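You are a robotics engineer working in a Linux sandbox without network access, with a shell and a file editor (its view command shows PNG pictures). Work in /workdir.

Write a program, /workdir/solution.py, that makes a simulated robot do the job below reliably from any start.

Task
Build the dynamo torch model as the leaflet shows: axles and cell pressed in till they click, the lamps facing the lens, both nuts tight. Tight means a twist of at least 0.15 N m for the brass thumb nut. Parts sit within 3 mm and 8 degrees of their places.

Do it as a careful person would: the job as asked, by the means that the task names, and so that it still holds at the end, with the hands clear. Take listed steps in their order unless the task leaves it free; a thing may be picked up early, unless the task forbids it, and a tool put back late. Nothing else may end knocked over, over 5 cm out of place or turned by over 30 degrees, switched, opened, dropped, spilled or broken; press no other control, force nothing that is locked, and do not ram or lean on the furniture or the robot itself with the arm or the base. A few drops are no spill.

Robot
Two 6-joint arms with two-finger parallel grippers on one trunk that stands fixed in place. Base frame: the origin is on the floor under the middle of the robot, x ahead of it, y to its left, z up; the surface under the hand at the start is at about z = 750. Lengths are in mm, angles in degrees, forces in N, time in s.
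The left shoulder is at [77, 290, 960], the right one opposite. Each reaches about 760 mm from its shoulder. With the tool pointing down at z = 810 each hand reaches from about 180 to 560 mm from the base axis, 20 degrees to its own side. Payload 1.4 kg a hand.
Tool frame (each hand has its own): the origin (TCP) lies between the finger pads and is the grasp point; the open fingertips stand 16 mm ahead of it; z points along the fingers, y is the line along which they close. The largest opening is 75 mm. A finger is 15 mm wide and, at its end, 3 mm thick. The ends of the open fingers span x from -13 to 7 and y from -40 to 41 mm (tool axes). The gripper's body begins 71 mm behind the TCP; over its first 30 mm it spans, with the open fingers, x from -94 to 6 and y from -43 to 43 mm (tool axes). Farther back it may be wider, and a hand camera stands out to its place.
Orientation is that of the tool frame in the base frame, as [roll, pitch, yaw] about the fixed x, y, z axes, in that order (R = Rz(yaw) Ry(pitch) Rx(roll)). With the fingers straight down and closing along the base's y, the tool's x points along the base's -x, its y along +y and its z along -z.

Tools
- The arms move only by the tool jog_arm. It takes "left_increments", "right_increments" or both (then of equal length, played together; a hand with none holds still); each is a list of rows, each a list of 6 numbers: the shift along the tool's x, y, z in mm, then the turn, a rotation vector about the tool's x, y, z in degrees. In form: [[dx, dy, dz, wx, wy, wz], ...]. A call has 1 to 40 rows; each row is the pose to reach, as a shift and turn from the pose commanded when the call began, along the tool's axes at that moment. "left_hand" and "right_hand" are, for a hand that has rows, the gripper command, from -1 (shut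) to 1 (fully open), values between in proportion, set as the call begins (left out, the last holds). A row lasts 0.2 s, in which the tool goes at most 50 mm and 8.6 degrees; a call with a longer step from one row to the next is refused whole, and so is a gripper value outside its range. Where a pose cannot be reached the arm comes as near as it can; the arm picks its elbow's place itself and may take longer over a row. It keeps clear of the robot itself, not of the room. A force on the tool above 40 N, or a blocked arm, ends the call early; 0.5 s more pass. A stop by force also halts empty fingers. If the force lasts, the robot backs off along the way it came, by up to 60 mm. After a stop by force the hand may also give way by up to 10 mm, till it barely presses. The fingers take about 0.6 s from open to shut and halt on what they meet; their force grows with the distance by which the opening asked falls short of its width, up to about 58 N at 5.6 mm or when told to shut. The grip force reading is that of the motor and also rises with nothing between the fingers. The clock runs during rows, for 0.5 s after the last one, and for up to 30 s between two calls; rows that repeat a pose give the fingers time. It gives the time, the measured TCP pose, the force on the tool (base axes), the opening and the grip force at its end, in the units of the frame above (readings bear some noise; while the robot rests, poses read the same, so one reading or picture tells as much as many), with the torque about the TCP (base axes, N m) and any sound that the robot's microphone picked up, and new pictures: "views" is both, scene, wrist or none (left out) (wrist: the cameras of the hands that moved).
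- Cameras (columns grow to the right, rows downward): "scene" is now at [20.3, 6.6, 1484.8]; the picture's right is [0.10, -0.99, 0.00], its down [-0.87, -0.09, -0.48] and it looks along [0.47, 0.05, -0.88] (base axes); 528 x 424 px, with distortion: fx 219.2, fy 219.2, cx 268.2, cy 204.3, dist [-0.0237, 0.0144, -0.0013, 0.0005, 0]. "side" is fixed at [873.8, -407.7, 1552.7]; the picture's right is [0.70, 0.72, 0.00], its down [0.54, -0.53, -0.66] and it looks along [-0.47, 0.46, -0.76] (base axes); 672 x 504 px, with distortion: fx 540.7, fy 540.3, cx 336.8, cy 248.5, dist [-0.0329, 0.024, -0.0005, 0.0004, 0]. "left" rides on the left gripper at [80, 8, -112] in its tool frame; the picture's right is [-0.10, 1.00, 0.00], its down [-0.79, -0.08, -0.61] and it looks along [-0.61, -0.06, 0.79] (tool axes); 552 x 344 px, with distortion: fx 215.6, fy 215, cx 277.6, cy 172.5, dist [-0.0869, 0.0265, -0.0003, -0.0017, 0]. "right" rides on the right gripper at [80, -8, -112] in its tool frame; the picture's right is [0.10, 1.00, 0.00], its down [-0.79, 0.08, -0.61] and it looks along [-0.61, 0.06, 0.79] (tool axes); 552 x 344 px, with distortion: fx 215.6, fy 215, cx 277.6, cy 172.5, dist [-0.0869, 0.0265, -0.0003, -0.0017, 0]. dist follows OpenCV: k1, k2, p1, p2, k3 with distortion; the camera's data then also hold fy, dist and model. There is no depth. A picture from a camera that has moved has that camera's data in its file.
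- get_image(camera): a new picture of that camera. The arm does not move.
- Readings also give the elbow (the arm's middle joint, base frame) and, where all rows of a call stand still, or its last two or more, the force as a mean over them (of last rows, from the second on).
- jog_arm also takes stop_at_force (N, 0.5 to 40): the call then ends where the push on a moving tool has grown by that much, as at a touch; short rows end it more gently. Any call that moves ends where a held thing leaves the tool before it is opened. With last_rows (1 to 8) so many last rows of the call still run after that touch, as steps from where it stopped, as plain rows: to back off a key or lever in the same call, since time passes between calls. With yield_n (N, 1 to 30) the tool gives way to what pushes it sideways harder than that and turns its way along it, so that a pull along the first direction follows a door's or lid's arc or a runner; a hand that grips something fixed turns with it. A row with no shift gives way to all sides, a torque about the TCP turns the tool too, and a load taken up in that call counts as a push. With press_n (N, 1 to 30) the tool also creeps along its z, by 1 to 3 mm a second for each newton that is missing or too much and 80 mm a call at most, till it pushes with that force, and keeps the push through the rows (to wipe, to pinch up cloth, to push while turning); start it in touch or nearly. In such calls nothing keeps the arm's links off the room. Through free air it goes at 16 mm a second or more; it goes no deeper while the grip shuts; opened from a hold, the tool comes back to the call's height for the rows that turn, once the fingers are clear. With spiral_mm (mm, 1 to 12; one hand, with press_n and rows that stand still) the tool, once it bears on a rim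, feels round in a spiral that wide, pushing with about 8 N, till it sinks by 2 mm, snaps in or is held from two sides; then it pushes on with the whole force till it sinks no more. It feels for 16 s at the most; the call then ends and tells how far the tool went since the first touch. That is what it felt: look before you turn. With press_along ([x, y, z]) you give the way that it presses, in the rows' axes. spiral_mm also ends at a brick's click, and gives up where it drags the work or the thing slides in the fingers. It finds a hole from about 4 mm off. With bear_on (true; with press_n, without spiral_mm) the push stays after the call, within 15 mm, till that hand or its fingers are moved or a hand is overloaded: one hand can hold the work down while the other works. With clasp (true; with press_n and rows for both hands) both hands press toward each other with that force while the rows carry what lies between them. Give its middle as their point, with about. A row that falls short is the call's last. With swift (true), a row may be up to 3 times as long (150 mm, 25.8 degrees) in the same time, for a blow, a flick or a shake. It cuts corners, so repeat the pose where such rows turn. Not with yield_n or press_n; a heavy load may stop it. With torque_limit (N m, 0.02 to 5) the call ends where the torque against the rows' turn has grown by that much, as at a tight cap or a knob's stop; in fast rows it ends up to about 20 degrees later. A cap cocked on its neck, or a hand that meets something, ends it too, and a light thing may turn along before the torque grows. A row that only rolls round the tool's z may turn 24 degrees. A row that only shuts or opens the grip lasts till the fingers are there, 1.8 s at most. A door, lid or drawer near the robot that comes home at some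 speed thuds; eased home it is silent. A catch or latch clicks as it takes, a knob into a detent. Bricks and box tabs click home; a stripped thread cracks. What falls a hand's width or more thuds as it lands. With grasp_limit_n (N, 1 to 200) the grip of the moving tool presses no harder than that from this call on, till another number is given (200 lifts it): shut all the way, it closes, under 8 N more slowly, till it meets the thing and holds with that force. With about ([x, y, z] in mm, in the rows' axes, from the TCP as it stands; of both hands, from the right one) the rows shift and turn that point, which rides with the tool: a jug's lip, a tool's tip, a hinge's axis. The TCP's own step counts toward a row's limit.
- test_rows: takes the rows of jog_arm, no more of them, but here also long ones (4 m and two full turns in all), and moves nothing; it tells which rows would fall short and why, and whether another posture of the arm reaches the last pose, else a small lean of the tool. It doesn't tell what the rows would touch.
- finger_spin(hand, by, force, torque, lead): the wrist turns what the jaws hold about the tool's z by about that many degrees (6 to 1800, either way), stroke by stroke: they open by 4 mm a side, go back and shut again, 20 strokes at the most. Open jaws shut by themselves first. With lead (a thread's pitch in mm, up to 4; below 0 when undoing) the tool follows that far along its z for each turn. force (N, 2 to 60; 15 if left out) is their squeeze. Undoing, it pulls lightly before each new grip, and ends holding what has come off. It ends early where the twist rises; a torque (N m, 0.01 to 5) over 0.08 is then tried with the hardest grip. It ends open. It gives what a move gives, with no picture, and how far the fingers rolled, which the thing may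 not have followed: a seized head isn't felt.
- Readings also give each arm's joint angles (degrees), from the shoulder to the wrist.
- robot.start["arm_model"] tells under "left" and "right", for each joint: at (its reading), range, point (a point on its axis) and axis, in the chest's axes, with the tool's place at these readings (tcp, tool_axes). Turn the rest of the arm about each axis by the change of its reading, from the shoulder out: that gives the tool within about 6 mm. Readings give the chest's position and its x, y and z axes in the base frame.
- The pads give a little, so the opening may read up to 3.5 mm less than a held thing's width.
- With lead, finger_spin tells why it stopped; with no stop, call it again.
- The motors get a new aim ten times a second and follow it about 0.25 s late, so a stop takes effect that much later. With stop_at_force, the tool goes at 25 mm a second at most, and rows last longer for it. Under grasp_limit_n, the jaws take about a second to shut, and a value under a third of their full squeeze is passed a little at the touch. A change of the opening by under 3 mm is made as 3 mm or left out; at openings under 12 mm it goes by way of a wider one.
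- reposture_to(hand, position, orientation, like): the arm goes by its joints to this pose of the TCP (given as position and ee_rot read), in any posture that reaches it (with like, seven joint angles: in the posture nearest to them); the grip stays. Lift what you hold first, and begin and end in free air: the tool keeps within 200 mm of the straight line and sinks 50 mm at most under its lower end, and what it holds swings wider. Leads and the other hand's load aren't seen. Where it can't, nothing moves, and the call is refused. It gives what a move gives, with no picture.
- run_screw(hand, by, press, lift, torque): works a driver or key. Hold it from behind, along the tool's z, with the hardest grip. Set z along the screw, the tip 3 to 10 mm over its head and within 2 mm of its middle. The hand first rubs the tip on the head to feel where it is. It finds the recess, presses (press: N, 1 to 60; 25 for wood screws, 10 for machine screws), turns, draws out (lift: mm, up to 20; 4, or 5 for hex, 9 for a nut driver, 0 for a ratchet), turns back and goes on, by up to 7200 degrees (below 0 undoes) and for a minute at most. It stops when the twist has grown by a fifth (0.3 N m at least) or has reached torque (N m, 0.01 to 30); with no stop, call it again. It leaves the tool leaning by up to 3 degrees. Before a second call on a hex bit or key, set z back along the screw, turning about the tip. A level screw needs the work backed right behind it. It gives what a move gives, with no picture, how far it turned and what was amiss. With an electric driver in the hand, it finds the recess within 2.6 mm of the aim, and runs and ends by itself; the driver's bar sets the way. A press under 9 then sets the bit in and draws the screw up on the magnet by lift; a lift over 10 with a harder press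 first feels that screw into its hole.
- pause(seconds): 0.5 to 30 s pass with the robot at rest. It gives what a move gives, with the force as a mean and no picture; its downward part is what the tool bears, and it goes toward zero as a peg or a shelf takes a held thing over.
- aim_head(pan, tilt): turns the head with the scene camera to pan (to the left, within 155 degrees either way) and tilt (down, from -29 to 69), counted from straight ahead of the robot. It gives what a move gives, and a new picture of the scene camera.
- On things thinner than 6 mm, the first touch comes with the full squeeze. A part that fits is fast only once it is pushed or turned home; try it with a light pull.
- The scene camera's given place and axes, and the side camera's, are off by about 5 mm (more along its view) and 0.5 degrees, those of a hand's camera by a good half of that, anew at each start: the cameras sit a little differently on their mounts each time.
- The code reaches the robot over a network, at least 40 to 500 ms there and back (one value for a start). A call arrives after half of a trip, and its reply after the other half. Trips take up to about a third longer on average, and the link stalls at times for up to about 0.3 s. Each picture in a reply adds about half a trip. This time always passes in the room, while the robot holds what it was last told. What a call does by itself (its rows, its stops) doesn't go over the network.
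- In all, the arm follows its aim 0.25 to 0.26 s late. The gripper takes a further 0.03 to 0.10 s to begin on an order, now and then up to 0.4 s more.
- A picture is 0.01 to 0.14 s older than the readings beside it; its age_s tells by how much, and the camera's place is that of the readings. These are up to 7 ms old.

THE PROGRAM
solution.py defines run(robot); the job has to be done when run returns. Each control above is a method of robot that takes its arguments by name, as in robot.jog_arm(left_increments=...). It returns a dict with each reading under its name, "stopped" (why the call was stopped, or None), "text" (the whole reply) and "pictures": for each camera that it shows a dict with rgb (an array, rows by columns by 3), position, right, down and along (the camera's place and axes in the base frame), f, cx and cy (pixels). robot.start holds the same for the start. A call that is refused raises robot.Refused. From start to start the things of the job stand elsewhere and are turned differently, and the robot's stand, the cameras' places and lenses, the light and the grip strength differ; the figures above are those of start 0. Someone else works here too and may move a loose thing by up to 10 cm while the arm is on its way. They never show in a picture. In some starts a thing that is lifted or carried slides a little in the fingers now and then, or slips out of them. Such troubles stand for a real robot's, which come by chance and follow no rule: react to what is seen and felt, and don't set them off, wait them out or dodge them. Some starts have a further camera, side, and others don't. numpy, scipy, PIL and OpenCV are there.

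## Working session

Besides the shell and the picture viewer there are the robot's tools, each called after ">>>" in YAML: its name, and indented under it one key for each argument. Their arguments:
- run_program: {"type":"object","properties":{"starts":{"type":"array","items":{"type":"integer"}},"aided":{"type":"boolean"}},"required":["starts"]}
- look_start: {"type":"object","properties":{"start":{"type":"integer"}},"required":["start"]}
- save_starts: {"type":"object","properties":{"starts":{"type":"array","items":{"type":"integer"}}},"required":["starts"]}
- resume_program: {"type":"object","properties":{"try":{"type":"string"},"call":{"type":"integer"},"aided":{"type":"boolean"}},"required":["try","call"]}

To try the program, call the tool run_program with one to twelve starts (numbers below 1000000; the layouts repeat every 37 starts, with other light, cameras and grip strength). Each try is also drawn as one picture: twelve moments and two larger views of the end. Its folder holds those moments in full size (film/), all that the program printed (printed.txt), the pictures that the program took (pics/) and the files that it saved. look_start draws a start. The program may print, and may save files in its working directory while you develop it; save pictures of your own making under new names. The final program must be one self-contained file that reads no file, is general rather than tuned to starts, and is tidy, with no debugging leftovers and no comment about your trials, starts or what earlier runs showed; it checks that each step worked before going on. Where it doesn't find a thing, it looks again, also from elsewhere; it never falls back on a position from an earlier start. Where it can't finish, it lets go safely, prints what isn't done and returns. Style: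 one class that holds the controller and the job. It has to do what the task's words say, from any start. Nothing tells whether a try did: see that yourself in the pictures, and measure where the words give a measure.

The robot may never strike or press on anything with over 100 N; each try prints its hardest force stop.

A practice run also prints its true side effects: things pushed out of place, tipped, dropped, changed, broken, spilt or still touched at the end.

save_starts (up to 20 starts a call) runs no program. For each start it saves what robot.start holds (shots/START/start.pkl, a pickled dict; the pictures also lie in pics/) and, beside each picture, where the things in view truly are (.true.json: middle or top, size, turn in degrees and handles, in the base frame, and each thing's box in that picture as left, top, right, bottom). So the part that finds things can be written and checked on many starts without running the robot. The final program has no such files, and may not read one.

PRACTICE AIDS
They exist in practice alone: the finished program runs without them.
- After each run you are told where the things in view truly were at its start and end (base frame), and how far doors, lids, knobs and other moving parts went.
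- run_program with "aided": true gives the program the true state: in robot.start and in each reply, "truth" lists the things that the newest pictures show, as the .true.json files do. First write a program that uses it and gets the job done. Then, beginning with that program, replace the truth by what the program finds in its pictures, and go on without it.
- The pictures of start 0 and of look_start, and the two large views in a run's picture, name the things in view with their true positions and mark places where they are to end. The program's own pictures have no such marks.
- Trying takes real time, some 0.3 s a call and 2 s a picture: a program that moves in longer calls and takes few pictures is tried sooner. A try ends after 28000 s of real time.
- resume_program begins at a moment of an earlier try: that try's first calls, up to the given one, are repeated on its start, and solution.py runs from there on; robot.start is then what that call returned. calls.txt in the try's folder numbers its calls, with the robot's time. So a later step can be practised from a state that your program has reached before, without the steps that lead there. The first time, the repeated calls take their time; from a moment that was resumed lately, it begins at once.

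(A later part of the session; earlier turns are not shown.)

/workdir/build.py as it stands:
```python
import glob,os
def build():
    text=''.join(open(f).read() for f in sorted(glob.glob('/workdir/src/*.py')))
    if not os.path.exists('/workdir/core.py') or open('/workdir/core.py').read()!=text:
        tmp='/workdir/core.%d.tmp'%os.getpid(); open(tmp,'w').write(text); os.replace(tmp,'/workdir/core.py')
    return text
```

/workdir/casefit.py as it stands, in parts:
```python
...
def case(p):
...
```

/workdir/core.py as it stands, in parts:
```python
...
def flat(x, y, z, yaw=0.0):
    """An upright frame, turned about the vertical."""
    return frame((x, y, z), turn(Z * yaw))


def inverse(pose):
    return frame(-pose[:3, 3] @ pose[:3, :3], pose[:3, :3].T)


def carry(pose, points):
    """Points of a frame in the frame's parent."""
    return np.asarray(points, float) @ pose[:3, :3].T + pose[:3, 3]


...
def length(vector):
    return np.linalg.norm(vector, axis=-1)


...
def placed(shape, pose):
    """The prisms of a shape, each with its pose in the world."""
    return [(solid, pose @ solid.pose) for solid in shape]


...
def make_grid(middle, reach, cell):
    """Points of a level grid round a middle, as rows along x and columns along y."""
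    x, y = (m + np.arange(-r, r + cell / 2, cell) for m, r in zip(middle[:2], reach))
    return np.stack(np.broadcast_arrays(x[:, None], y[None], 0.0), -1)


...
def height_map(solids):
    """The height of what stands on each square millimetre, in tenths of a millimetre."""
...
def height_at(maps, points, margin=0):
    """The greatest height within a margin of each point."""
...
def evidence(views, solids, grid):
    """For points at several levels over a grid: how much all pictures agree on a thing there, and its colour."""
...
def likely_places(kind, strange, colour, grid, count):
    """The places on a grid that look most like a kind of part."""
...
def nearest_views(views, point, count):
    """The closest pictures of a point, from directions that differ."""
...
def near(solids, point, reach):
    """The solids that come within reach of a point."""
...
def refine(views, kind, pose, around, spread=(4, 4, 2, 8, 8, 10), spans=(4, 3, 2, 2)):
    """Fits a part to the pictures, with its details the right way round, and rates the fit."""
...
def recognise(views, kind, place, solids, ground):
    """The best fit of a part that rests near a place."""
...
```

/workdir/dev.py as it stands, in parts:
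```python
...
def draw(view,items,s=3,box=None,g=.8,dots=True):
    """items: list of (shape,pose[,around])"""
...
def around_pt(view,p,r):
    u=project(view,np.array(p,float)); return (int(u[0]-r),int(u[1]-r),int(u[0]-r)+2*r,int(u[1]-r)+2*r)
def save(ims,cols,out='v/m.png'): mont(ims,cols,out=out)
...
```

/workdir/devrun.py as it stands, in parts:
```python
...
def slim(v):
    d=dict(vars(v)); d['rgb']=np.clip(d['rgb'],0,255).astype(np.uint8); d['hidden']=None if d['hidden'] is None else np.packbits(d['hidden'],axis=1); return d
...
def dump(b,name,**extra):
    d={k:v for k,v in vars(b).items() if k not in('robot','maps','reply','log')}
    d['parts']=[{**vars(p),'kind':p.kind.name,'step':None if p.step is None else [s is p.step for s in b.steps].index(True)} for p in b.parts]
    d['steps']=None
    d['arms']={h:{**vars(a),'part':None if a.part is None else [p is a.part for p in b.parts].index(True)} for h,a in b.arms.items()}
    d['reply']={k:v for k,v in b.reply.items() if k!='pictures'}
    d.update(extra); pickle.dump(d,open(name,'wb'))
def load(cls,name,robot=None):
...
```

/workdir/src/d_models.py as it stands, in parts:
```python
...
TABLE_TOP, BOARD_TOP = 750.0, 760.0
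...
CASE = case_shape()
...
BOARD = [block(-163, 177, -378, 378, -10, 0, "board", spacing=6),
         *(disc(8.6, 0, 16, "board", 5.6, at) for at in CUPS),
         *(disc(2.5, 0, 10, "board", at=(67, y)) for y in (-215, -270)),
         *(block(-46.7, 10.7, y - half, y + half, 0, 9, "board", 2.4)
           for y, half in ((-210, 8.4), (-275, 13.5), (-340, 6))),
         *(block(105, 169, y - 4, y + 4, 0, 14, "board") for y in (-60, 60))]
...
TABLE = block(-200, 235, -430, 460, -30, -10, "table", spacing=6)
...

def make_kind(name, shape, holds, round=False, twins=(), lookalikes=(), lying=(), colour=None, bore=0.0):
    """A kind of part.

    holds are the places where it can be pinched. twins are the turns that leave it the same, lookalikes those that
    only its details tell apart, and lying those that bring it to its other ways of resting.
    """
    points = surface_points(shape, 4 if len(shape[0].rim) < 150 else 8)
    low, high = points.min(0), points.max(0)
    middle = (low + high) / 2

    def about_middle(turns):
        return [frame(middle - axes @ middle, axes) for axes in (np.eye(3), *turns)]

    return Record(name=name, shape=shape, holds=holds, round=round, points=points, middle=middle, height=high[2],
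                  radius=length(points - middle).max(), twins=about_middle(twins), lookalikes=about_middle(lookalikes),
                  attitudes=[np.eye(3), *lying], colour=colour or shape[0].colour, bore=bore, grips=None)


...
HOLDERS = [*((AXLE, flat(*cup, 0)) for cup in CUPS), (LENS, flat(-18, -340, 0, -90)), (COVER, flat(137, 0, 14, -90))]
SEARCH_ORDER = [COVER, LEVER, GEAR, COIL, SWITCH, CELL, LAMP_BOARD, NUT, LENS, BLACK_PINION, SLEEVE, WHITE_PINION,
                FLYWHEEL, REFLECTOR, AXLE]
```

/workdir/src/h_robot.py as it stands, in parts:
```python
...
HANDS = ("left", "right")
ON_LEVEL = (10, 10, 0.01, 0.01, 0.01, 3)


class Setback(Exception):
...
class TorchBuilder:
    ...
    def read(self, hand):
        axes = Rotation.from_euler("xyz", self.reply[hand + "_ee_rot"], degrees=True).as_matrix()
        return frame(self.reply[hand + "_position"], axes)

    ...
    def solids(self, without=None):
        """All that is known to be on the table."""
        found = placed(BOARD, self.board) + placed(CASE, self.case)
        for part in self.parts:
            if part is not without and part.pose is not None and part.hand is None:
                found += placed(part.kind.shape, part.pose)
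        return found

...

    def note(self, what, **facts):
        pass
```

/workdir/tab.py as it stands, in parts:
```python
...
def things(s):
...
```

>>> run_program:
  starts: [0,1,2,3,6,8,9,16,25,29,31,32]
  aided: true

```text
start 0: the program ran to its end; ended at 221 s after 113 calls; force stops 0; side effects: none; picture: runs/016_start0/film.png
truly, at the start (base frame, mm): torch model case middle [455.0, 95.0, 805.0], turned -90.0 degrees; toothed lever middle [342.0, 355.0, 765.0], turned -113.0 degrees; black pinion middle [425.0, 470.0, 772.0], turned -155.0 degrees; copper coil middle [301.0, 202.0, 766.0], turned 34.0 degrees; model flywheel middle [631.0, 303.0, 766.0], turned -14.0 degrees; short white pinion middle [514.0, 284.0, 767.0], turned 179.0 degrees; yellow gear middle [631.0, 416.0, 769.0], turned 28.0 degrees; red switch block middle [294.0, -57.0, 770.0], turned 143.0 degrees; lamp board middle [474.0, -126.0, 780.0], turned -13.0 degrees; model reflector middle [258.0, -312.0, 760.0], turned 134.0 degrees; model lens middle [437.0, -245.0, 780.0], turned -90.0 degrees; spacer sleeve middle [358.0, -137.0, 784.0], turned 178.0 degrees; spacer sleeve middle [267.0, -162.0, 757.0], turned -100.0 degrees; clear cover middle [592.0, 95.0, 776.0], turned -90.0 degrees; steel axle middle [587.0, -120.0, 787.0], turned -90.0 degrees; steel axle middle [587.0, -175.0, 787.0], turned -90.0 degrees
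truly, at the end (base frame, mm): torch model case middle [455.0, 95.0, 805.0], turned -90.0 degrees; toothed lever middle [342.0, 355.0, 765.0], turned -113.0 degrees; black pinion middle [425.0, 470.0, 772.0], turned -155.0 degrees; copper coil middle [301.0, 202.0, 766.0], turned 34.0 degrees; model flywheel middle [631.0, 303.0, 766.0], turned -14.0 degrees; short white pinion middle [514.0, 284.0, 767.0], turned 179.0 degrees; yellow gear middle [631.0, 416.0, 769.0], turned 28.0 degrees; red switch block middle [294.0, -57.0, 770.0], turned 143.0 degrees; lamp board middle [474.0, -126.0, 780.0], turned -13.0 degrees; model reflector middle [258.0, -312.0, 760.0], turned 134.0 degrees; model lens middle [437.0, -245.0, 780.0], turned -90.0 degrees; spacer sleeve middle [358.0, -137.0, 784.0], turned 178.0 degrees; spacer sleeve middle [267.0, -162.0, 757.0], turned -100.0 degrees; clear cover middle [592.0, 95.0, 776.0], turned -90.0 degrees; steel axle middle [587.0, -120.0, 787.0], turned -90.0 degrees; steel axle middle [587.0, -175.0, 787.0], turned -90.0 degrees
left 14 miss 0.59 1.12; right 14 miss 0.93 2.06; 52 t 219.6 cpu 14

start 1: the program ran to its end; ended at 215 s after 112 calls; force stops 0; side effects: none; picture: runs/016_start1/film.png
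truly, at the start (base frame, mm): torch model case middle [355.0, 145.0, 805.0], turned -90.0 degrees; toothed lever middle [275.0, 398.0, 765.0], turned -69.0 degrees; black pinion middle [162.0, 489.0, 761.0], turned -84.0 degrees; copper coil middle [392.0, 360.0, 766.0], turned -90.0 degrees; model flywheel middle [497.0, 295.0, 766.0], turned 89.0 degrees; short white pinion middle [380.0, 432.0, 767.0], turned -63.0 degrees; yellow gear middle [504.0, 418.0, 769.0], turned 55.0 degrees; red switch block middle [216.0, -1.0, 770.0], turned -126.0 degrees; lamp board middle [357.0, -46.0, 780.0], turned -99.0 degrees; model reflector middle [513.0, -260.0, 760.0], turned -79.0 degrees; model lens middle [337.0, -195.0, 780.0], turned -90.0 degrees; spacer sleeve middle [285.0, -103.0, 784.0], turned 24.0 degrees; spacer sleeve middle [278.0, -197.0, 784.0], turned 131.0 degrees; clear cover middle [492.0, 145.0, 776.0], turned -90.0 degrees; steel axle middle [487.0, -70.0, 787.0], turned -90.0 degrees; steel axle middle [487.0, -125.0, 787.0], turned -90.0 degrees
truly, at the end (base frame, mm): torch model case middle [355.0, 145.0, 805.0], turned -90.0 degrees; toothed lever middle [275.0, 398.0, 765.0], turned -69.0 degrees; black pinion middle [162.0, 489.0, 761.0], turned -84.0 degrees; copper coil middle [392.0, 360.0, 766.0], turned -90.0 degrees; model flywheel middle [497.0, 295.0, 766.0], turned 89.0 degrees; short white pinion middle [380.0, 432.0, 767.0], turned -63.0 degrees; yellow gear middle [504.0, 418.0, 769.0], turned 55.0 degrees; red switch block middle [216.0, -1.0, 770.0], turned -126.0 degrees; lamp board middle [357.0, -46.0, 780.0], turned -99.0 degrees; model reflector middle [513.0, -260.0, 760.0], turned -79.0 degrees; model lens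 middle [337.0, -195.0, 780.0], turned -90.0 degrees; spacer sleeve middle [285.0, -103.0, 784.0], turned 24.0 degrees; spacer sleeve middle [278.0, -197.0, 784.0], turned 131.0 degrees; clear cover middle [492.0, 145.0, 776.0], turned -90.0 degrees; steel axle middle [487.0, -70.0, 787.0], turned -90.0 degrees; steel axle middle [487.0, -125.0, 787.0], turned -90.0 degrees
left 14 miss 0.64 1.68; right 14 miss 0.68 1.35; 52 t 214.0 cpu 15

start 2: the program ran to its end; ended at 197 s after 114 calls; force stops 0; side effects: none; picture: runs/016_start2/film.png
truly, at the start (base frame, mm): torch model case middle [355.0, 195.0, 805.0], turned -90.0 degrees; toothed lever middle [254.0, 465.0, 765.0], turned -153.0 degrees; black pinion middle [367.0, 535.0, 772.0], turned -90.0 degrees; copper coil middle [392.0, 410.0, 766.0], turned -90.0 degrees; model flywheel middle [522.0, 382.0, 766.0], turned 148.0 degrees; short white pinion middle [226.0, 234.0, 767.0], turned 179.0 degrees; yellow gear middle [467.0, 515.0, 769.0], turned -90.0 degrees; red switch block middle [237.0, 84.0, 770.0], turned 71.0 degrees; lamp board middle [251.0, -16.0, 780.0], turned -123.0 degrees; model reflector middle [391.0, -77.0, 778.0], turned 160.0 degrees; model lens middle [337.0, -145.0, 780.0], turned -90.0 degrees; spacer sleeve middle [339.0, -59.0, 784.0], turned 63.0 degrees; spacer sleeve middle [452.0, -75.0, 784.0], turned -94.0 degrees; clear cover middle [492.0, 195.0, 776.0], turned -90.0 degrees; steel axle middle [487.0, -20.0, 787.0], turned -90.0 degrees; steel axle middle [487.0, -75.0, 787.0], turned -90.0 degrees
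truly, at the end (base frame, mm): torch model case middle [355.0, 195.0, 805.0], turned -90.0 degrees; toothed lever middle [254.0, 465.0, 765.0], turned -153.0 degrees; black pinion middle [367.0, 535.0, 772.0], turned -90.0 degrees; copper coil middle [392.0, 410.0, 766.0], turned -90.0 degrees; model flywheel middle [522.0, 382.0, 766.0], turned 148.0 degrees; short white pinion middle [226.0, 234.0, 767.0], turned 179.0 degrees; yellow gear middle [467.0, 515.0, 769.0], turned -90.0 degrees; red switch block middle [237.0, 84.0, 770.0], turned 71.0 degrees; lamp board middle [251.0, -16.0, 780.0], turned -123.0 degrees; model reflector middle [391.0, -77.0, 778.0], turned 160.0 degrees; model lens middle [337.0, -145.0, 780.0], turned -90.0 degrees; spacer sleeve middle [339.0, -59.0, 784.0], turned 63.0 degrees; spacer sleeve middle [452.0, -75.0, 784.0], turned -94.0 degrees; clear cover middle [492.0, 195.0, 776.0], turned -90.0 degrees; steel axle middle [487.0, -20.0, 787.0], turned -90.0 degrees; steel axle middle [487.0, -75.0, 787.0], turned -90.0 degrees
left 14 miss 0.62 0.93; right 14 miss 0.47 0.84; 52 t 195.9 cpu 13

start 3: the program ran to its end; ended at 235 s after 115 calls; force stops 0; side effects: none; picture: runs/016_start3/film.png
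truly, at the start (base frame, mm): torch model case middle [355.0, 95.0, 805.0], turned -90.0 degrees; toothed lever middle [313.0, 398.0, 765.0], turned -16.0 degrees; black pinion middle [560.0, 482.0, 761.0], turned -80.0 degrees; copper coil middle [217.0, 70.0, 766.0], turned -143.0 degrees; model flywheel middle [493.0, 320.0, 766.0], turned -5.0 degrees; short white pinion middle [207.0, 235.0, 767.0], turned -113.0 degrees; yellow gear middle [467.0, 415.0, 769.0], turned -90.0 degrees; red switch block middle [236.0, -9.0, 770.0], turned -142.0 degrees; lamp board middle [273.0, -111.0, 780.0], turned 175.0 degrees; model reflector middle [386.0, -321.0, 760.0], turned -154.0 degrees; model lens middle [337.0, -245.0, 780.0], turned -90.0 degrees; spacer sleeve middle [375.0, -117.0, 784.0], turned -55.0 degrees; spacer sleeve middle [332.0, -217.0, 784.0], turned 142.0 degrees; clear cover middle [492.0, 95.0, 776.0], turned -90.0 degrees; steel axle middle [487.0, -120.0, 787.0], turned -90.0 degrees; steel axle middle [487.0, -175.0, 787.0], turned -90.0 degrees
truly, at the end (base frame, mm): torch model case middle [355.0, 95.0, 805.0], turned -90.0 degrees; toothed lever middle [313.0, 398.0, 765.0], turned -16.0 degrees; black pinion middle [560.0, 482.0, 761.0], turned -80.0 degrees; copper coil middle [217.0, 70.0, 766.0], turned -143.0 degrees; model flywheel middle [493.0, 320.0, 766.0], turned -5.0 degrees; short white pinion middle [207.0, 235.0, 767.0], turned -113.0 degrees; yellow gear middle [467.0, 415.0, 769.0], turned -90.0 degrees; red switch block middle [236.0, -9.0, 770.0], turned -142.0 degrees; lamp board middle [273.0, -111.0, 780.0], turned 175.0 degrees; model reflector middle [386.0, -321.0, 760.0], turned -154.0 degrees; model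 lens middle [337.0, -245.0, 780.0], turned -90.0 degrees; spacer sleeve middle [375.0, -117.0, 784.0], turned -55.0 degrees; spacer sleeve middle [332.0, -217.0, 784.0], turned 142.0 degrees; clear cover middle [492.0, 95.0, 776.0], turned -90.0 degrees; steel axle middle [487.0, -120.0, 787.0], turned -90.0 degrees; steel axle middle [487.0, -175.0, 787.0], turned -90.0 degrees
left 14 miss 0.55 1.10; right 14 miss 0.49 1.06; 52 t 233.1 cpu 13

start 6: the program ran to its end; ended at 183 s after 113 calls; force stops 0; side effects: none; picture: runs/016_start6/film.png
truly, at the start (base frame, mm): torch model case middle [311.0, 51.0, 805.0], turned 90.0 degrees; toothed lever middle [257.0, 284.0, 765.0], turned 89.0 degrees; black pinion middle [277.0, 417.0, 772.0], turned 109.0 degrees; copper coil middle [360.0, 255.0, 766.0], turned 72.0 degrees; model flywheel middle [517.0, 231.0, 766.0], turned -105.0 degrees; short white pinion middle [181.0, 249.0, 762.0], turned -168.0 degrees; yellow gear middle [467.0, 365.0, 769.0], turned -90.0 degrees; red switch block middle [201.0, -186.0, 770.0], turned 85.0 degrees; lamp board middle [339.0, -150.0, 780.0], turned -93.0 degrees; model reflector middle [337.0, -230.0, 778.0], turned -90.0 degrees; model lens middle [337.0, -295.0, 780.0], turned -90.0 degrees; spacer sleeve middle [274.0, -178.0, 784.0], turned 157.0 degrees; spacer sleeve middle [245.0, -237.0, 784.0], turned -34.0 degrees; clear cover middle [492.0, 45.0, 776.0], turned -90.0 degrees; steel axle middle [487.0, -170.0, 787.0], turned -90.0 degrees; steel axle middle [487.0, -225.0, 787.0], turned -90.0 degrees
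truly, at the end (base frame, mm): torch model case middle [311.0, 51.0, 805.0], turned 90.0 degrees; toothed lever middle [257.0, 284.0, 765.0], turned 89.0 degrees; black pinion middle [277.0, 417.0, 772.0], turned 109.0 degrees; copper coil middle [360.0, 255.0, 766.0], turned 72.0 degrees; model flywheel middle [517.0, 231.0, 766.0], turned -105.0 degrees; short white pinion middle [181.0, 249.0, 762.0], turned -168.0 degrees; yellow gear middle [467.0, 365.0, 769.0], turned -90.0 degrees; red switch block middle [201.0, -186.0, 770.0], turned 85.0 degrees; lamp board middle [339.0, -150.0, 780.0], turned -93.0 degrees; model reflector middle [337.0, -230.0, 778.0], turned -90.0 degrees; model lens middle [337.0, -295.0, 780.0], turned -90.0 degrees; spacer sleeve middle [274.0, -178.0, 784.0], turned 157.0 degrees; spacer sleeve middle [245.0, -237.0, 784.0], turned -34.0 degrees; clear cover middle [492.0, 45.0, 776.0], turned -90.0 degrees; steel axle middle [487.0, -170.0, 787.0], turned -90.0 degrees; steel axle middle [487.0, -225.0, 787.0], turned -90.0 degrees
left 14 miss 0.60 1.24; right 14 miss 0.72 1.86; 52 t 182.3 cpu 14

start 8: the program ran to its end; ended at 197 s after 116 calls; force stops 0; side effects: none; picture: runs/016_start8/film.png
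truly, at the start (base frame, mm): torch model case middle [455.0, 95.0, 805.0], turned -90.0 degrees; toothed lever middle [366.0, 363.0, 765.0], turned -90.0 degrees; black pinion middle [376.0, 454.0, 772.0], turned -87.0 degrees; copper coil middle [323.0, 84.0, 766.0], turned -145.0 degrees; model flywheel middle [639.0, 312.0, 764.0], turned -133.0 degrees; short white pinion middle [310.0, 264.0, 767.0], turned 114.0 degrees; yellow gear middle [567.0, 415.0, 769.0], turned -90.0 degrees; red switch block middle [619.0, -85.0, 770.0], turned 35.0 degrees; lamp board middle [477.0, -108.0, 780.0], turned 28.0 degrees; model reflector middle [363.0, -234.0, 778.0], turned 75.0 degrees; model lens middle [437.0, -245.0, 780.0], turned -90.0 degrees; spacer sleeve middle [379.0, -144.0, 784.0], turned -11.0 degrees; spacer sleeve middle [360.0, -299.0, 774.0], turned 143.0 degrees; clear cover middle [592.0, 95.0, 776.0], turned -90.0 degrees; steel axle middle [587.0, -120.0, 787.0], turned -90.0 degrees; steel axle middle [587.0, -175.0, 787.0], turned -90.0 degrees
truly, at the end (base frame, mm): torch model case middle [455.0, 95.0, 805.0], turned -90.0 degrees; toothed lever middle [366.0, 363.0, 765.0], turned -90.0 degrees; black pinion middle [376.0, 454.0, 772.0], turned -87.0 degrees; copper coil middle [323.0, 84.0, 766.0], turned -145.0 degrees; model flywheel middle [639.0, 312.0, 764.0], turned -133.0 degrees; short white pinion middle [310.0, 264.0, 767.0], turned 114.0 degrees; yellow gear middle [567.0, 415.0, 769.0], turned -90.0 degrees; red switch block middle [619.0, -85.0, 770.0], turned 35.0 degrees; lamp board middle [477.0, -108.0, 780.0], turned 28.0 degrees; model reflector middle [363.0, -234.0, 778.0], turned 75.0 degrees; model lens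 middle [437.0, -245.0, 780.0], turned -90.0 degrees; spacer sleeve middle [379.0, -144.0, 784.0], turned -11.0 degrees; spacer sleeve middle [360.0, -299.0, 774.0], turned 143.0 degrees; clear cover middle [592.0, 95.0, 776.0], turned -90.0 degrees; steel axle middle [587.0, -120.0, 787.0], turned -90.0 degrees; steel axle middle [587.0, -175.0, 787.0], turned -90.0 degrees
left 14 miss 0.57 1.12; right 14 miss 0.82 1.65; 52 t 196.3 cpu 15

start 9: the program ran to its end; ended at 212 s after 114 calls; force stops 0; side effects: none; picture: runs/016_start9/film.png
truly, at the start (base frame, mm): torch model case middle [355.0, 45.0, 805.0], turned -90.0 degrees; toothed lever middle [246.0, 330.0, 765.0], turned 100.0 degrees; black pinion middle [440.0, 460.0, 761.0], turned 7.0 degrees; copper coil middle [213.0, 26.0, 766.0], turned 101.0 degrees; model flywheel middle [508.0, 347.0, 766.0], turned 52.0 degrees; short white pinion middle [181.0, 211.0, 762.0], turned -167.0 degrees; yellow gear middle [385.0, 280.0, 769.0], turned -13.0 degrees; red switch block middle [206.0, -133.0, 770.0], turned -56.0 degrees; lamp board middle [337.0, -169.0, 780.0], turned -90.0 degrees; model reflector middle [337.0, -350.0, 775.0], turned -17.0 degrees; model lens middle [337.0, -295.0, 780.0], turned -90.0 degrees; spacer sleeve middle [444.0, -161.0, 784.0], turned 98.0 degrees; spacer sleeve middle [408.0, -330.0, 784.0], turned -151.0 degrees; clear cover middle [492.0, 45.0, 776.0], turned -90.0 degrees; steel axle middle [487.0, -170.0, 787.0], turned -90.0 degrees; steel axle middle [487.0, -225.0, 787.0], turned -90.0 degrees
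truly, at the end (base frame, mm): torch model case middle [355.0, 45.0, 805.0], turned -90.0 degrees; toothed lever middle [246.0, 330.0, 765.0], turned 100.0 degrees; black pinion middle [440.0, 460.0, 761.0], turned 7.0 degrees; copper coil middle [213.0, 26.0, 766.0], turned 101.0 degrees; model flywheel middle [508.0, 347.0, 766.0], turned 52.0 degrees; short white pinion middle [181.0, 211.0, 762.0], turned -167.0 degrees; yellow gear middle [385.0, 280.0, 769.0], turned -13.0 degrees; red switch block middle [206.0, -133.0, 770.0], turned -56.0 degrees; lamp board middle [337.0, -169.0, 780.0], turned -90.0 degrees; model reflector middle [337.0, -350.0, 775.0], turned -17.0 degrees; model lens middle [337.0, -295.0, 780.0], turned -90.0 degrees; spacer sleeve middle [444.0, -161.0, 784.0], turned 98.0 degrees; spacer sleeve middle [408.0, -330.0, 784.0], turned -151.0 degrees; clear cover middle [492.0, 45.0, 776.0], turned -90.0 degrees; steel axle middle [487.0, -170.0, 787.0], turned -90.0 degrees; steel axle middle [487.0, -225.0, 787.0], turned -90.0 degrees
left 14 miss 0.68 1.39; right 14 miss 0.81 1.62; 52 t 210.2 cpu 14

start 16: the program ran to its end; ended at 183 s after 114 calls; force stops 0; side effects: none; picture: runs/016_start16/film.png
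truly, at the start (base frame, mm): torch model case middle [405.0, 195.0, 805.0], turned -90.0 degrees; toothed lever middle [316.0, 463.0, 765.0], turned -90.0 degrees; black pinion middle [213.0, 521.0, 761.0], turned 101.0 degrees; copper coil middle [423.0, 428.0, 766.0], turned -138.0 degrees; model flywheel middle [272.0, 253.0, 766.0], turned -42.0 degrees; short white pinion middle [581.0, 349.0, 767.0], turned -75.0 degrees; yellow gear middle [580.0, 497.0, 769.0], turned -149.0 degrees; red switch block middle [217.0, 80.0, 757.0], turned -93.0 degrees; lamp board middle [412.0, -38.0, 780.0], turned 107.0 degrees; model reflector middle [456.0, -167.0, 778.0], turned 139.0 degrees; model lens middle [387.0, -145.0, 780.0], turned -90.0 degrees; spacer sleeve middle [316.0, -18.0, 784.0], turned -81.0 degrees; spacer sleeve middle [309.0, -148.0, 784.0], turned 105.0 degrees; clear cover middle [542.0, 195.0, 776.0], turned -90.0 degrees; steel axle middle [537.0, -20.0, 787.0], turned -90.0 degrees; steel axle middle [537.0, -75.0, 787.0], turned -90.0 degrees
truly, at the end (base frame, mm): torch model case middle [405.0, 195.0, 805.0], turned -90.0 degrees; toothed lever middle [316.0, 463.0, 765.0], turned -90.0 degrees; black pinion middle [213.0, 521.0, 761.0], turned 101.0 degrees; copper coil middle [423.0, 428.0, 766.0], turned -138.0 degrees; model flywheel middle [272.0, 253.0, 766.0], turned -42.0 degrees; short white pinion middle [581.0, 349.0, 767.0], turned -75.0 degrees; yellow gear middle [580.0, 497.0, 769.0], turned -149.0 degrees; red switch block middle [217.0, 80.0, 757.0], turned -93.0 degrees; lamp board middle [412.0, -38.0, 780.0], turned 107.0 degrees; model reflector middle [456.0, -167.0, 778.0], turned 139.0 degrees; model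 lens middle [387.0, -145.0, 780.0], turned -90.0 degrees; spacer sleeve middle [316.0, -18.0, 784.0], turned -81.0 degrees; spacer sleeve middle [309.0, -148.0, 784.0], turned 105.0 degrees; clear cover middle [542.0, 195.0, 776.0], turned -90.0 degrees; steel axle middle [537.0, -20.0, 787.0], turned -90.0 degrees; steel axle middle [537.0, -75.0, 787.0], turned -90.0 degrees
left 14 miss 0.64 1.40; right 14 miss 0.71 1.42; 52 t 181.8 cpu 14

start 25: the program ran to its end; ended at 183 s after 111 calls; force stops 0; side effects: none; picture: runs/016_start25/film.png
truly, at the start (base frame, mm): torch model case middle [352.0, 146.0, 805.0], turned -90.0 degrees; toothed lever middle [251.0, 395.0, 765.0], turned 44.0 degrees; black pinion middle [286.0, 541.0, 761.0], turned 171.0 degrees; copper coil middle [377.0, 349.0, 766.0], turned -31.0 degrees; model flywheel middle [226.0, 168.0, 766.0], turned -90.0 degrees; short white pinion middle [541.0, 431.0, 757.0], turned -150.0 degrees; yellow gear middle [462.0, 467.0, 769.0], turned -90.0 degrees; red switch block middle [208.0, -23.0, 770.0], turned -49.0 degrees; lamp board middle [267.0, -78.0, 780.0], turned -39.0 degrees; model reflector middle [252.0, -269.0, 760.0], turned -12.0 degrees; model lens middle [337.0, -194.0, 780.0], turned -90.0 degrees; spacer sleeve middle [397.0, -52.0, 784.0], turned 25.0 degrees; spacer sleeve middle [479.0, -242.0, 774.0], turned 139.0 degrees; clear cover middle [489.0, 147.0, 776.0], turned -90.0 degrees; steel axle middle [486.0, -68.0, 787.0], turned -90.0 degrees; steel axle middle [486.0, -123.0, 787.0], turned -90.0 degrees
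truly, at the end (base frame, mm): torch model case middle [352.0, 146.0, 805.0], turned -90.0 degrees; toothed lever middle [251.0, 395.0, 765.0], turned 44.0 degrees; black pinion middle [286.0, 541.0, 761.0], turned 171.0 degrees; copper coil middle [377.0, 349.0, 766.0], turned -31.0 degrees; model flywheel middle [226.0, 168.0, 766.0], turned -90.0 degrees; short white pinion middle [541.0, 431.0, 757.0], turned -150.0 degrees; yellow gear middle [462.0, 467.0, 769.0], turned -90.0 degrees; red switch block middle [208.0, -23.0, 770.0], turned -49.0 degrees; lamp board middle [267.0, -78.0, 780.0], turned -39.0 degrees; model reflector middle [252.0, -269.0, 760.0], turned -12.0 degrees; model lens middle [337.0, -194.0, 780.0], turned -90.0 degrees; spacer sleeve middle [397.0, -52.0, 784.0], turned 25.0 degrees; spacer sleeve middle [479.0, -242.0, 774.0], turned 139.0 degrees; clear cover middle [489.0, 147.0, 776.0], turned -90.0 degrees; steel axle middle [486.0, -68.0, 787.0], turned -90.0 degrees; steel axle middle [486.0, -123.0, 787.0], turned -90.0 degrees
left 14 miss 0.58 1.29; right 14 miss 0.76 1.70; 52 t 182.2 cpu 14

start 29: the program ran to its end; ended at 226 s after 113 calls; force stops 0; side effects: none; picture: runs/016_start29/film.png
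truly, at the start (base frame, mm): torch model case middle [355.0, 145.0, 805.0], turned -90.0 degrees; toothed lever middle [260.0, 412.0, 765.0], turned -164.0 degrees; black pinion middle [389.0, 538.0, 761.0], turned 176.0 degrees; copper coil middle [392.0, 360.0, 766.0], turned -90.0 degrees; model flywheel middle [539.0, 388.0, 764.0], turned -148.0 degrees; short white pinion middle [219.0, 138.0, 767.0], turned 155.0 degrees; yellow gear middle [431.0, 450.0, 769.0], turned -171.0 degrees; red switch block middle [237.0, 26.0, 770.0], turned -34.0 degrees; lamp board middle [245.0, -66.0, 780.0], turned 71.0 degrees; model reflector middle [405.0, -147.0, 778.0], turned -140.0 degrees; model lens middle [337.0, -195.0, 780.0], turned -90.0 degrees; spacer sleeve middle [422.0, -70.0, 784.0], turned -90.0 degrees; spacer sleeve middle [474.0, -259.0, 757.0], turned 175.0 degrees; clear cover middle [492.0, 145.0, 776.0], turned -90.0 degrees; steel axle middle [487.0, -70.0, 787.0], turned -90.0 degrees; steel axle middle [487.0, -125.0, 787.0], turned -90.0 degrees
truly, at the end (base frame, mm): torch model case middle [355.0, 145.0, 805.0], turned -90.0 degrees; toothed lever middle [260.0, 412.0, 765.0], turned -164.0 degrees; black pinion middle [389.0, 538.0, 761.0], turned 176.0 degrees; copper coil middle [392.0, 360.0, 766.0], turned -90.0 degrees; model flywheel middle [539.0, 388.0, 764.0], turned -148.0 degrees; short white pinion middle [219.0, 138.0, 767.0], turned 155.0 degrees; yellow gear middle [431.0, 450.0, 769.0], turned -171.0 degrees; red switch block middle [237.0, 26.0, 770.0], turned -34.0 degrees; lamp board middle [245.0, -66.0, 780.0], turned 71.0 degrees; model reflector middle [405.0, -147.0, 778.0], turned -140.0 degrees; model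 lens middle [337.0, -195.0, 780.0], turned -90.0 degrees; spacer sleeve middle [422.0, -70.0, 784.0], turned -90.0 degrees; spacer sleeve middle [474.0, -259.0, 757.0], turned 175.0 degrees; clear cover middle [492.0, 145.0, 776.0], turned -90.0 degrees; steel axle middle [487.0, -70.0, 787.0], turned -90.0 degrees; steel axle middle [487.0, -125.0, 787.0], turned -90.0 degrees
left 14 miss 0.52 1.55; right 14 miss 0.51 1.12; 52 t 224.4 cpu 14

start 31: the program ran to its end; ended at 183 s after 112 calls; force stops 0; side effects: none; picture: runs/016_start31/film.png
truly, at the start (base frame, mm): torch model case middle [386.0, 44.0, 805.0], turned 83.0 degrees; toothed lever middle [335.0, 295.0, 765.0], turned -103.0 degrees; black pinion middle [409.0, 416.0, 772.0], turned 80.0 degrees; copper coil middle [462.0, 255.0, 766.0], turned -125.0 degrees; model flywheel middle [577.0, 260.0, 766.0], turned -90.0 degrees; short white pinion middle [654.0, 346.0, 761.0], turned 92.0 degrees; yellow gear middle [567.0, 365.0, 769.0], turned -90.0 degrees; red switch block middle [310.0, -188.0, 770.0], turned 112.0 degrees; lamp board middle [437.0, -169.0, 780.0], turned -90.0 degrees; model reflector middle [475.0, -353.0, 774.0], turned -143.0 degrees; model lens middle [437.0, -295.0, 780.0], turned -90.0 degrees; spacer sleeve middle [546.0, -146.0, 784.0], turned 123.0 degrees; spacer sleeve middle [475.0, -262.0, 784.0], turned -144.0 degrees; clear cover middle [592.0, 45.0, 776.0], turned -90.0 degrees; steel axle middle [587.0, -170.0, 787.0], turned -90.0 degrees; steel axle middle [587.0, -225.0, 787.0], turned -90.0 degrees
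truly, at the end (base frame, mm): torch model case middle [386.0, 44.0, 805.0], turned 83.0 degrees; toothed lever middle [335.0, 295.0, 765.0], turned -103.0 degrees; black pinion middle [409.0, 416.0, 772.0], turned 80.0 degrees; copper coil middle [462.0, 255.0, 766.0], turned -125.0 degrees; model flywheel middle [577.0, 260.0, 766.0], turned -90.0 degrees; short white pinion middle [654.0, 346.0, 761.0], turned 92.0 degrees; yellow gear middle [567.0, 365.0, 769.0], turned -90.0 degrees; red switch block middle [310.0, -188.0, 770.0], turned 112.0 degrees; lamp board middle [437.0, -169.0, 780.0], turned -90.0 degrees; model reflector middle [475.0, -353.0, 774.0], turned -143.0 degrees; model lens middle [437.0, -295.0, 780.0], turned -90.0 degrees; spacer sleeve middle [546.0, -146.0, 784.0], turned 123.0 degrees; spacer sleeve middle [475.0, -262.0, 784.0], turned -144.0 degrees; clear cover middle [592.0, 45.0, 776.0], turned -90.0 degrees; steel axle middle [587.0, -170.0, 787.0], turned -90.0 degrees; steel axle middle [587.0, -225.0, 787.0], turned -90.0 degrees
left 14 miss 0.85 1.08; right 14 miss 0.77 1.42; 52 t 182.1 cpu 14

start 32: the program ran to its end; ended at 220 s after 114 calls; force stops 0; side effects: none; picture: runs/016_start32/film.png
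truly, at the start (base frame, mm): torch model case middle [405.0, 45.0, 805.0], turned -90.0 degrees; toothed lever middle [309.0, 302.0, 765.0], turned -5.0 degrees; black pinion middle [459.0, 454.0, 761.0], turned -3.0 degrees; copper coil middle [431.0, 236.0, 766.0], turned -86.0 degrees; model flywheel middle [588.0, 270.0, 764.0], turned 167.0 degrees; short white pinion middle [222.0, 56.0, 761.0], turned -80.0 degrees; yellow gear middle [517.0, 365.0, 769.0], turned -90.0 degrees; red switch block middle [292.0, -72.0, 770.0], turned 126.0 degrees; lamp board middle [439.0, -168.0, 780.0], turned -179.0 degrees; model reflector middle [553.0, -332.0, 778.0], turned 108.0 degrees; model lens middle [387.0, -295.0, 780.0], turned -90.0 degrees; spacer sleeve middle [333.0, -195.0, 784.0], turned 111.0 degrees; spacer sleeve middle [334.0, -370.0, 757.0], turned 179.0 degrees; clear cover middle [542.0, 45.0, 776.0], turned -90.0 degrees; steel axle middle [537.0, -170.0, 787.0], turned -90.0 degrees; steel axle middle [537.0, -225.0, 787.0], turned -90.0 degrees
truly, at the end (base frame, mm): torch model case middle [405.0, 45.0, 805.0], turned -90.0 degrees; toothed lever middle [309.0, 302.0, 765.0], turned -5.0 degrees; black pinion middle [459.0, 454.0, 761.0], turned -3.0 degrees; copper coil middle [431.0, 236.0, 766.0], turned -86.0 degrees; model flywheel middle [588.0, 270.0, 764.0], turned 167.0 degrees; short white pinion middle [222.0, 56.0, 761.0], turned -80.0 degrees; yellow gear middle [517.0, 365.0, 769.0], turned -90.0 degrees; red switch block middle [292.0, -72.0, 770.0], turned 126.0 degrees; lamp board middle [439.0, -168.0, 780.0], turned -179.0 degrees; model reflector middle [553.0, -332.0, 778.0], turned 108.0 degrees; model lens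 middle [387.0, -295.0, 780.0], turned -90.0 degrees; spacer sleeve middle [333.0, -195.0, 784.0], turned 111.0 degrees; spacer sleeve middle [334.0, -370.0, 757.0], turned 179.0 degrees; clear cover middle [542.0, 45.0, 776.0], turned -90.0 degrees; steel axle middle [537.0, -170.0, 787.0], turned -90.0 degrees; steel axle middle [537.0, -225.0, 787.0], turned -90.0 degrees
left 14 miss 0.65 2.10; right 14 miss 1.06 1.42; 52 t 218.7 cpu 14
```

```bash
cd /workdir
python - <<'EOF'
s=open('src/h_robot.py').read()
a=s.index('    def note')
open('src/z_note.py','w').write(s[a:])
open('src/h_robot.py','w').write(s[:a])
EOF
cat > src/i_stock.py <<'EOF'
    # ------------------------------------------------------------ finding the parts

    def ground(self):
        """The height of what loose parts can lie on."""
        return height_map(placed(BOARD[:1], self.board) + placed(CASE[:2], self.case))

    def around(self, part, reach=90):
        return near(self.solids(part), carry(part.pose, part.kind.middle), part.kind.radius + reach)

    def take_stock(self, views):
        """Finds every part: first those that wait in holders, then the loose ones."""
        for kind, holder in HOLDERS:
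            pose = self.board @ holder
            middle = carry(pose, kind.middle)
            fit = refine(nearest_views(views, middle, 4), kind, pose, near(self.solids(), middle, kind.radius + 90),
                         (2, 2, 0.3, 1, 1, 1))
            self.note("holder", kind=kind, fit=fit, pose=pose)
            if fit.merit > DOUBTFUL:
                self.missing(kind)[0].pose = fit.pose
        self.locate(views)

    def missing(self, kind=None):
        return [part for part in self.parts if part.pose is None and kind in (None, part.kind)]

    def locate(self, views):
        """Looks for the missing parts in the pictures."""
        ground = self.ground()
        grid = carry(self.board, make_grid((0, 15), (234, 444), 3))
        grid[..., 2] = height_at(ground, grid)
        furniture = self.furniture()
        strange, colour = evidence(views, self.solids() + furniture + placed([TABLE], self.board), grid)
        strange *= height_at(height_map(furniture), grid) <= TABLE_TOP
        for kind in SEARCH_ORDER:
            while self.missing(kind):
                taken = height_map([solid for part in self.parts if part.pose is not None and part.hand is None
                                    for solid in placed(part.kind.shape, part.pose)])
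                fits = []
                for place in likely_places(kind, strange * (height_at(taken, grid, 10) <= TABLE_TOP), colour, grid, 6):
                    fits.append(recognise(views, kind, place, self.solids(), ground))
                    if fits[-1].merit > SURE:
                        break
                fits.sort(key=lambda fit: -fit.merit)
                self.note("found", kind=kind, fits=fits)
                if not fits or fits[0].merit < 0.1:
                    break
                self.missing(kind)[0].pose = fits[0].pose

EOF
python - <<'EOF'
s=open('/workdir/src/h_robot.py').read()
s=s.replace('''ON_LEVEL = (10, 10, 0.01, 0.01, 0.01, 3)
''','''ON_LEVEL = (10, 10, 0.01, 0.01, 0.01, 3)
SURE, DOUBTFUL = 0.62, 0.3
''')
open('/workdir/src/h_robot.py','w').write(s)
s=open('/workdir/src/d_models.py').read()
s=s.replace('''    return Record(name=name, shape=shape''','''    return Kind(name=name, shape=shape''')
s=s.replace('''def make_kind(''','''def make_kind(''')
s=s.replace("return Kind(name","return Record(name")
open('/workdir/src/d_models.py','w').write(s)
s=open('/workdir/src/i_stock.py').read()
s=s.replace("and kind in (None, part.kind)]","and (kind is None or part.kind is kind)]")
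open('/workdir/src/i_stock.py','w').write(s)
EOF
cat > t40.py <<'EOF'
import os; os.environ['OPENBLAS_NUM_THREADS']='1'
from dev import *
exec(open('devrun.py').read())
from tab import things
NAMES={'lever':'toothed lever','coil':'copper coil','white pinion':'short white pinion','flywheel':'model flywheel','sleeve':'spacer sleeve','switch':'red switch block','reflector':'model reflector','lens':'model lens','cover':'clear cover','axle':'steel axle'}
def truth(b,st):
    T=things(st%37); tc=[t for k,t in T.items() if 'case' in k[0]][0]; W=b.case@inverse(flat(*tc['centre'][:2],760,tc['yaw']))
    return [(k[0],carry(W,k[1]),t) for k,t in T.items()]
class B(TorchBuilder):
    def note(s,what,**f):
        if what=='holder': s.line+=' %s %.2f'%(f['kind'].name[:2],f['fit'].merit)
        if what=='found':
            F=f['fits']; k=f['kind']
            if not F: s.line+=' %s NONE;'%k.name; return
            m=carry(F[0].pose,k.middle); e=[length(m-p) for n,p,_ in s.T if n==NAMES.get(k.name,k.name)]
            s.line+=' %s %.2f%s%s t%.0f;'%(k.name[:3],F[0].merit,'/%.2f'%F[1].merit if len(F)>1 else '','' if not e or min(e)<3.5 else ' E%.0f'%min(e),np.degrees(np.arccos(F[0].pose[2,2])))
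if __name__=='__main__':
  for st in map(int,sys.argv[1:]):
    t=time.process_time(); b=load(B,f'runs/016_start{st}/state.pkl'); b.line=''; b.T=truth(b,st); b.take_stock(b.views)
    print(st,b.line,'%.0fs'%(time.process_time()-t),flush=True)
    dump(b,f'runs/016_start{st}/stock.pkl',views=[slim(v) for v in b.views])
EOF
(python t40.py 0 1 2 3 6 8 > o1.txt 2>&1 & python t40.py 9 16 25 29 31 32 > o2.txt 2>&1; wait; cat o1.txt o2.txt)
```

```text
0  ax 0.62 ax 0.70 ax 0.56 le 0.69 co 0.68 lev 0.83 t0; yel 0.61/0.17 t1; coi 0.67 t2; swi 0.60/0.38 t6; cel 0.59/0.33 t87; lam 0.46/0.43 t1; nut 0.63 t4; nut 0.57/0.32 t3; bla 0.59/0.56 t4; sle 0.75 E6 t90; sle 0.86 t1; whi 0.64 t10; fly 0.87 t1; ref 0.34/0.33 E10 t96; 32s
1  ax 0.56 ax 0.66 ax 0.68 le 0.67 co 0.65 lev 0.83 t1; yel 0.57/0.13 t0; coi 0.53/0.23 t1; swi 0.83 t174; cel 0.57/0.28 t89; lam 0.61/0.21 t1; nut 0.47/0.25 t6; nut 0.13/0.12 t90; bla 0.54/0.54 t89; sle 0.90/0.24 t0; sle 0.26/0.24 E114 t85; whi 0.47/0.36 t7; fly 0.77 t1; ref 0.45/0.43 E15 t8; 31s
2  ax 0.59 ax 0.76 ax 0.70 le 0.65 co 0.66 lev 0.60/0.27 t1; yel 0.36/0.12 t2; coi 0.73 t1; swi 0.71 t0; cel 0.58/0.12 t7; lam 0.50/0.25 t2; nut 0.63/0.61 t6; nut 0.61/0.49 t4; bla 0.43/0.27 t6; sle 0.79/0.59 t0; sle 0.59/0.35 E5 t2; whi 0.48/0.24 t12; fly 0.84 t2; ref 0.80 t1; 35s
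3  ax 0.59 ax 0.65 ax 0.66 le 0.67 co 0.61 lev 0.76 t1; yel 0.39/0.14 t3; coi 0.40/0.12 t3; swi 0.62 E4 t2; cel 0.66 t2; lam 0.59/0.34 t1; nut 0.69/0.61 t8; nut 0.61/0.59 t5; bla 0.62/0.50 E4 t75; sle 0.81 t1; sle 0.80 t1; whi 0.70 t5; fly 0.73 t2; ref 0.67/0.42 E224 t12; 28s
6  ax 0.69 ax 0.58 ax 0.66 le 0.60 co 0.49 lev 0.49/0.27 t0; yel 0.49/0.19 t5; coi 0.72 t1; swi 0.74 t178; cel 0.56/0.43 t97; lam 0.56/0.37 t2; nut 0.78 t5; nut 0.53/0.41 t7; bla 0.56/0.27 t4; sle 0.82 t0; sle 0.86 t1; whi 0.23/0.17 E505 t91; fly 0.64 t1; ref 0.56/0.45 t7; 36s
8  ax 0.54 ax 0.50 ax 0.57 le 0.42 co 0.67 lev 0.76 t2; yel 0.67 t2; coi 0.69 t2; swi 0.68 t178; cel 0.67 t6; lam 0.54/0.22 t1; nut 0.55/0.54 t3; nut 0.53/0.43 t102; bla 0.44/0.39 t7; sle 0.84 t0; sle 0.75 t1; whi 0.58/0.25 t3; fly 0.73/0.28 t20; ref 0.74 t0; 27s
9  ax 0.63 ax 0.61 ax 0.61 le 0.37 co 0.62 lev 0.45/0.14 E12 t4; yel 0.36/0.11 t3; coi 0.64 t2; swi 0.19/0.17 E12 t175; cel 0.57/0.38 t89; lam 0.46/0.14 t3; nut 0.63 t7; nut 0.60/0.57 t98; bla 0.51/0.50 t83; sle 0.85 t0; sle 0.76 t0; whi 0.30/0.18 E340 t84; fly 0.73 t3; ref 0.63/0.41 E705 t5; 29s
16  ax 0.73 ax 0.65 ax 0.67 le 0.51 co 0.47 lev 0.71 t1; yel 0.56/0.13 t2; coi 0.67 t2; swi 0.76 t97; cel 0.62 t6; lam 0.46/0.19 t2; nut 0.51/0.48 t3; nut 0.48/0.39 t89; bla 0.66/0.49 E8 t96; sle 0.69 t3; sle 0.78 t2; whi 0.61/0.20 t3; fly 0.71 t1; ref 0.70/0.59 E336 t12; 26s
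25  ax 0.58 ax 0.70 ax 0.61 le 0.72 co 0.66 lev 0.30/0.29 E20 t177; yel 0.40/0.16 t8; coi 0.71 t2; swi 0.78 E5 t7; cel 0.68 t4; lam 0.53/0.18 E4 t1; nut 0.69 t6; nut 0.56/0.54 t9; bla 0.48/0.46 E5 t92; sle 0.69 E4 t0; sle 0.58/0.19 E4 t1; whi 0.62/0.28 t3; fly 0.75 t1; ref 0.72/0.57 E359 t8; 34s
29  ax 0.56 ax 0.54 ax 0.56 le 0.55 co 0.69 lev 0.64 t1; yel 0.47/0.27 E5 t2; coi 0.71 t1; swi 0.72 t1; cel 0.49/0.36 t85; lam 0.44/0.27 t1; nut 0.59/0.17 t8; nut 0.17/0.14 t98; bla 0.52/0.38 t85; sle 0.72 t91; sle 0.81 t1; whi 0.65 t2; fly 0.81 t18; ref 0.47/0.39 E216 t4; 31s
31  ax 0.70 ax 0.73 ax 0.58 le 0.52 co 0.62 lev 0.53/0.13 t0; yel 0.50/0.13 t4; coi 0.72 t1; swi 0.65 t3; cel 0.64 t6; lam 0.49/0.18 t3; nut 0.54/0.54 t5; nut 0.41/0.41 t90; bla 0.53/0.37 t7; sle 0.79 t1; sle 0.76 t1; whi 0.22/0.17 E115 t1; fly 0.38/0.35 E626 t78; ref 0.38/0.32 E514 t8; 36s
32  ax 0.65 ax 0.72 ax 0.69 le 0.73 co 0.35 lev 0.88 t1; yel 0.49/0.13 t1; coi 0.69 t2; swi 0.75 t178; cel 0.57/0.56 t88; lam 0.47/0.20 t0; nut 0.65 t6; nut 0.41/0.36 t97; bla 0.47/0.41 E4 t88; sle 0.77 t90; sle 0.73 t1; whi 0.54/0.53 E6 t87; fly 0.74/0.39 t18; ref 0.72 t1; 27s
```

```bash
cd /workdir && cat > t41.py <<'EOF'
from t40 import *
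def crops(b,k,pose,label,n=2,size=63,shape=True):
    m=carry(pose,k.middle); out=[]
    for v in nearest_views(b.views,m,n):
        r=int(max(20,k.radius*1.4*215/length(v.pose[:3,3]-m))); v2=copy.copy(v); v2.rgb=np.clip(v.rgb*v.gain,0,255)
        S=[s for s in near(b.solids(),m,100) if not any(s[0] is q for q in k.shape)]
        im=draw(v2,[(k.shape,pose,S)] if shape else [],size/r,around_pt(v,m,r))[::-1,::-1].copy()
        cv2.putText(im,label,(2,10),0,.35,(255,0,0)); out.append(im)
    return out
if __name__=='__main__':
  ims=[]; names=sys.argv[1].split(',')
  for st in map(int,sys.argv[2:]):
    b=load(B,f'runs/016_start{st}/stock.pkl')
    for p in b.parts:
        if p.kind.name in names and p.pose is not None: ims+=crops(b,p.kind,p.pose,'%d %s'%(st,p.kind.name[:4]),1)
  save(ims,12)
EOF
python t41.py "yellow gear,lamp board,nut,cell,reflector,white pinion" 0 1 2 3 6 8 9 16 25 29 31 32
```

```text
(no output)
```

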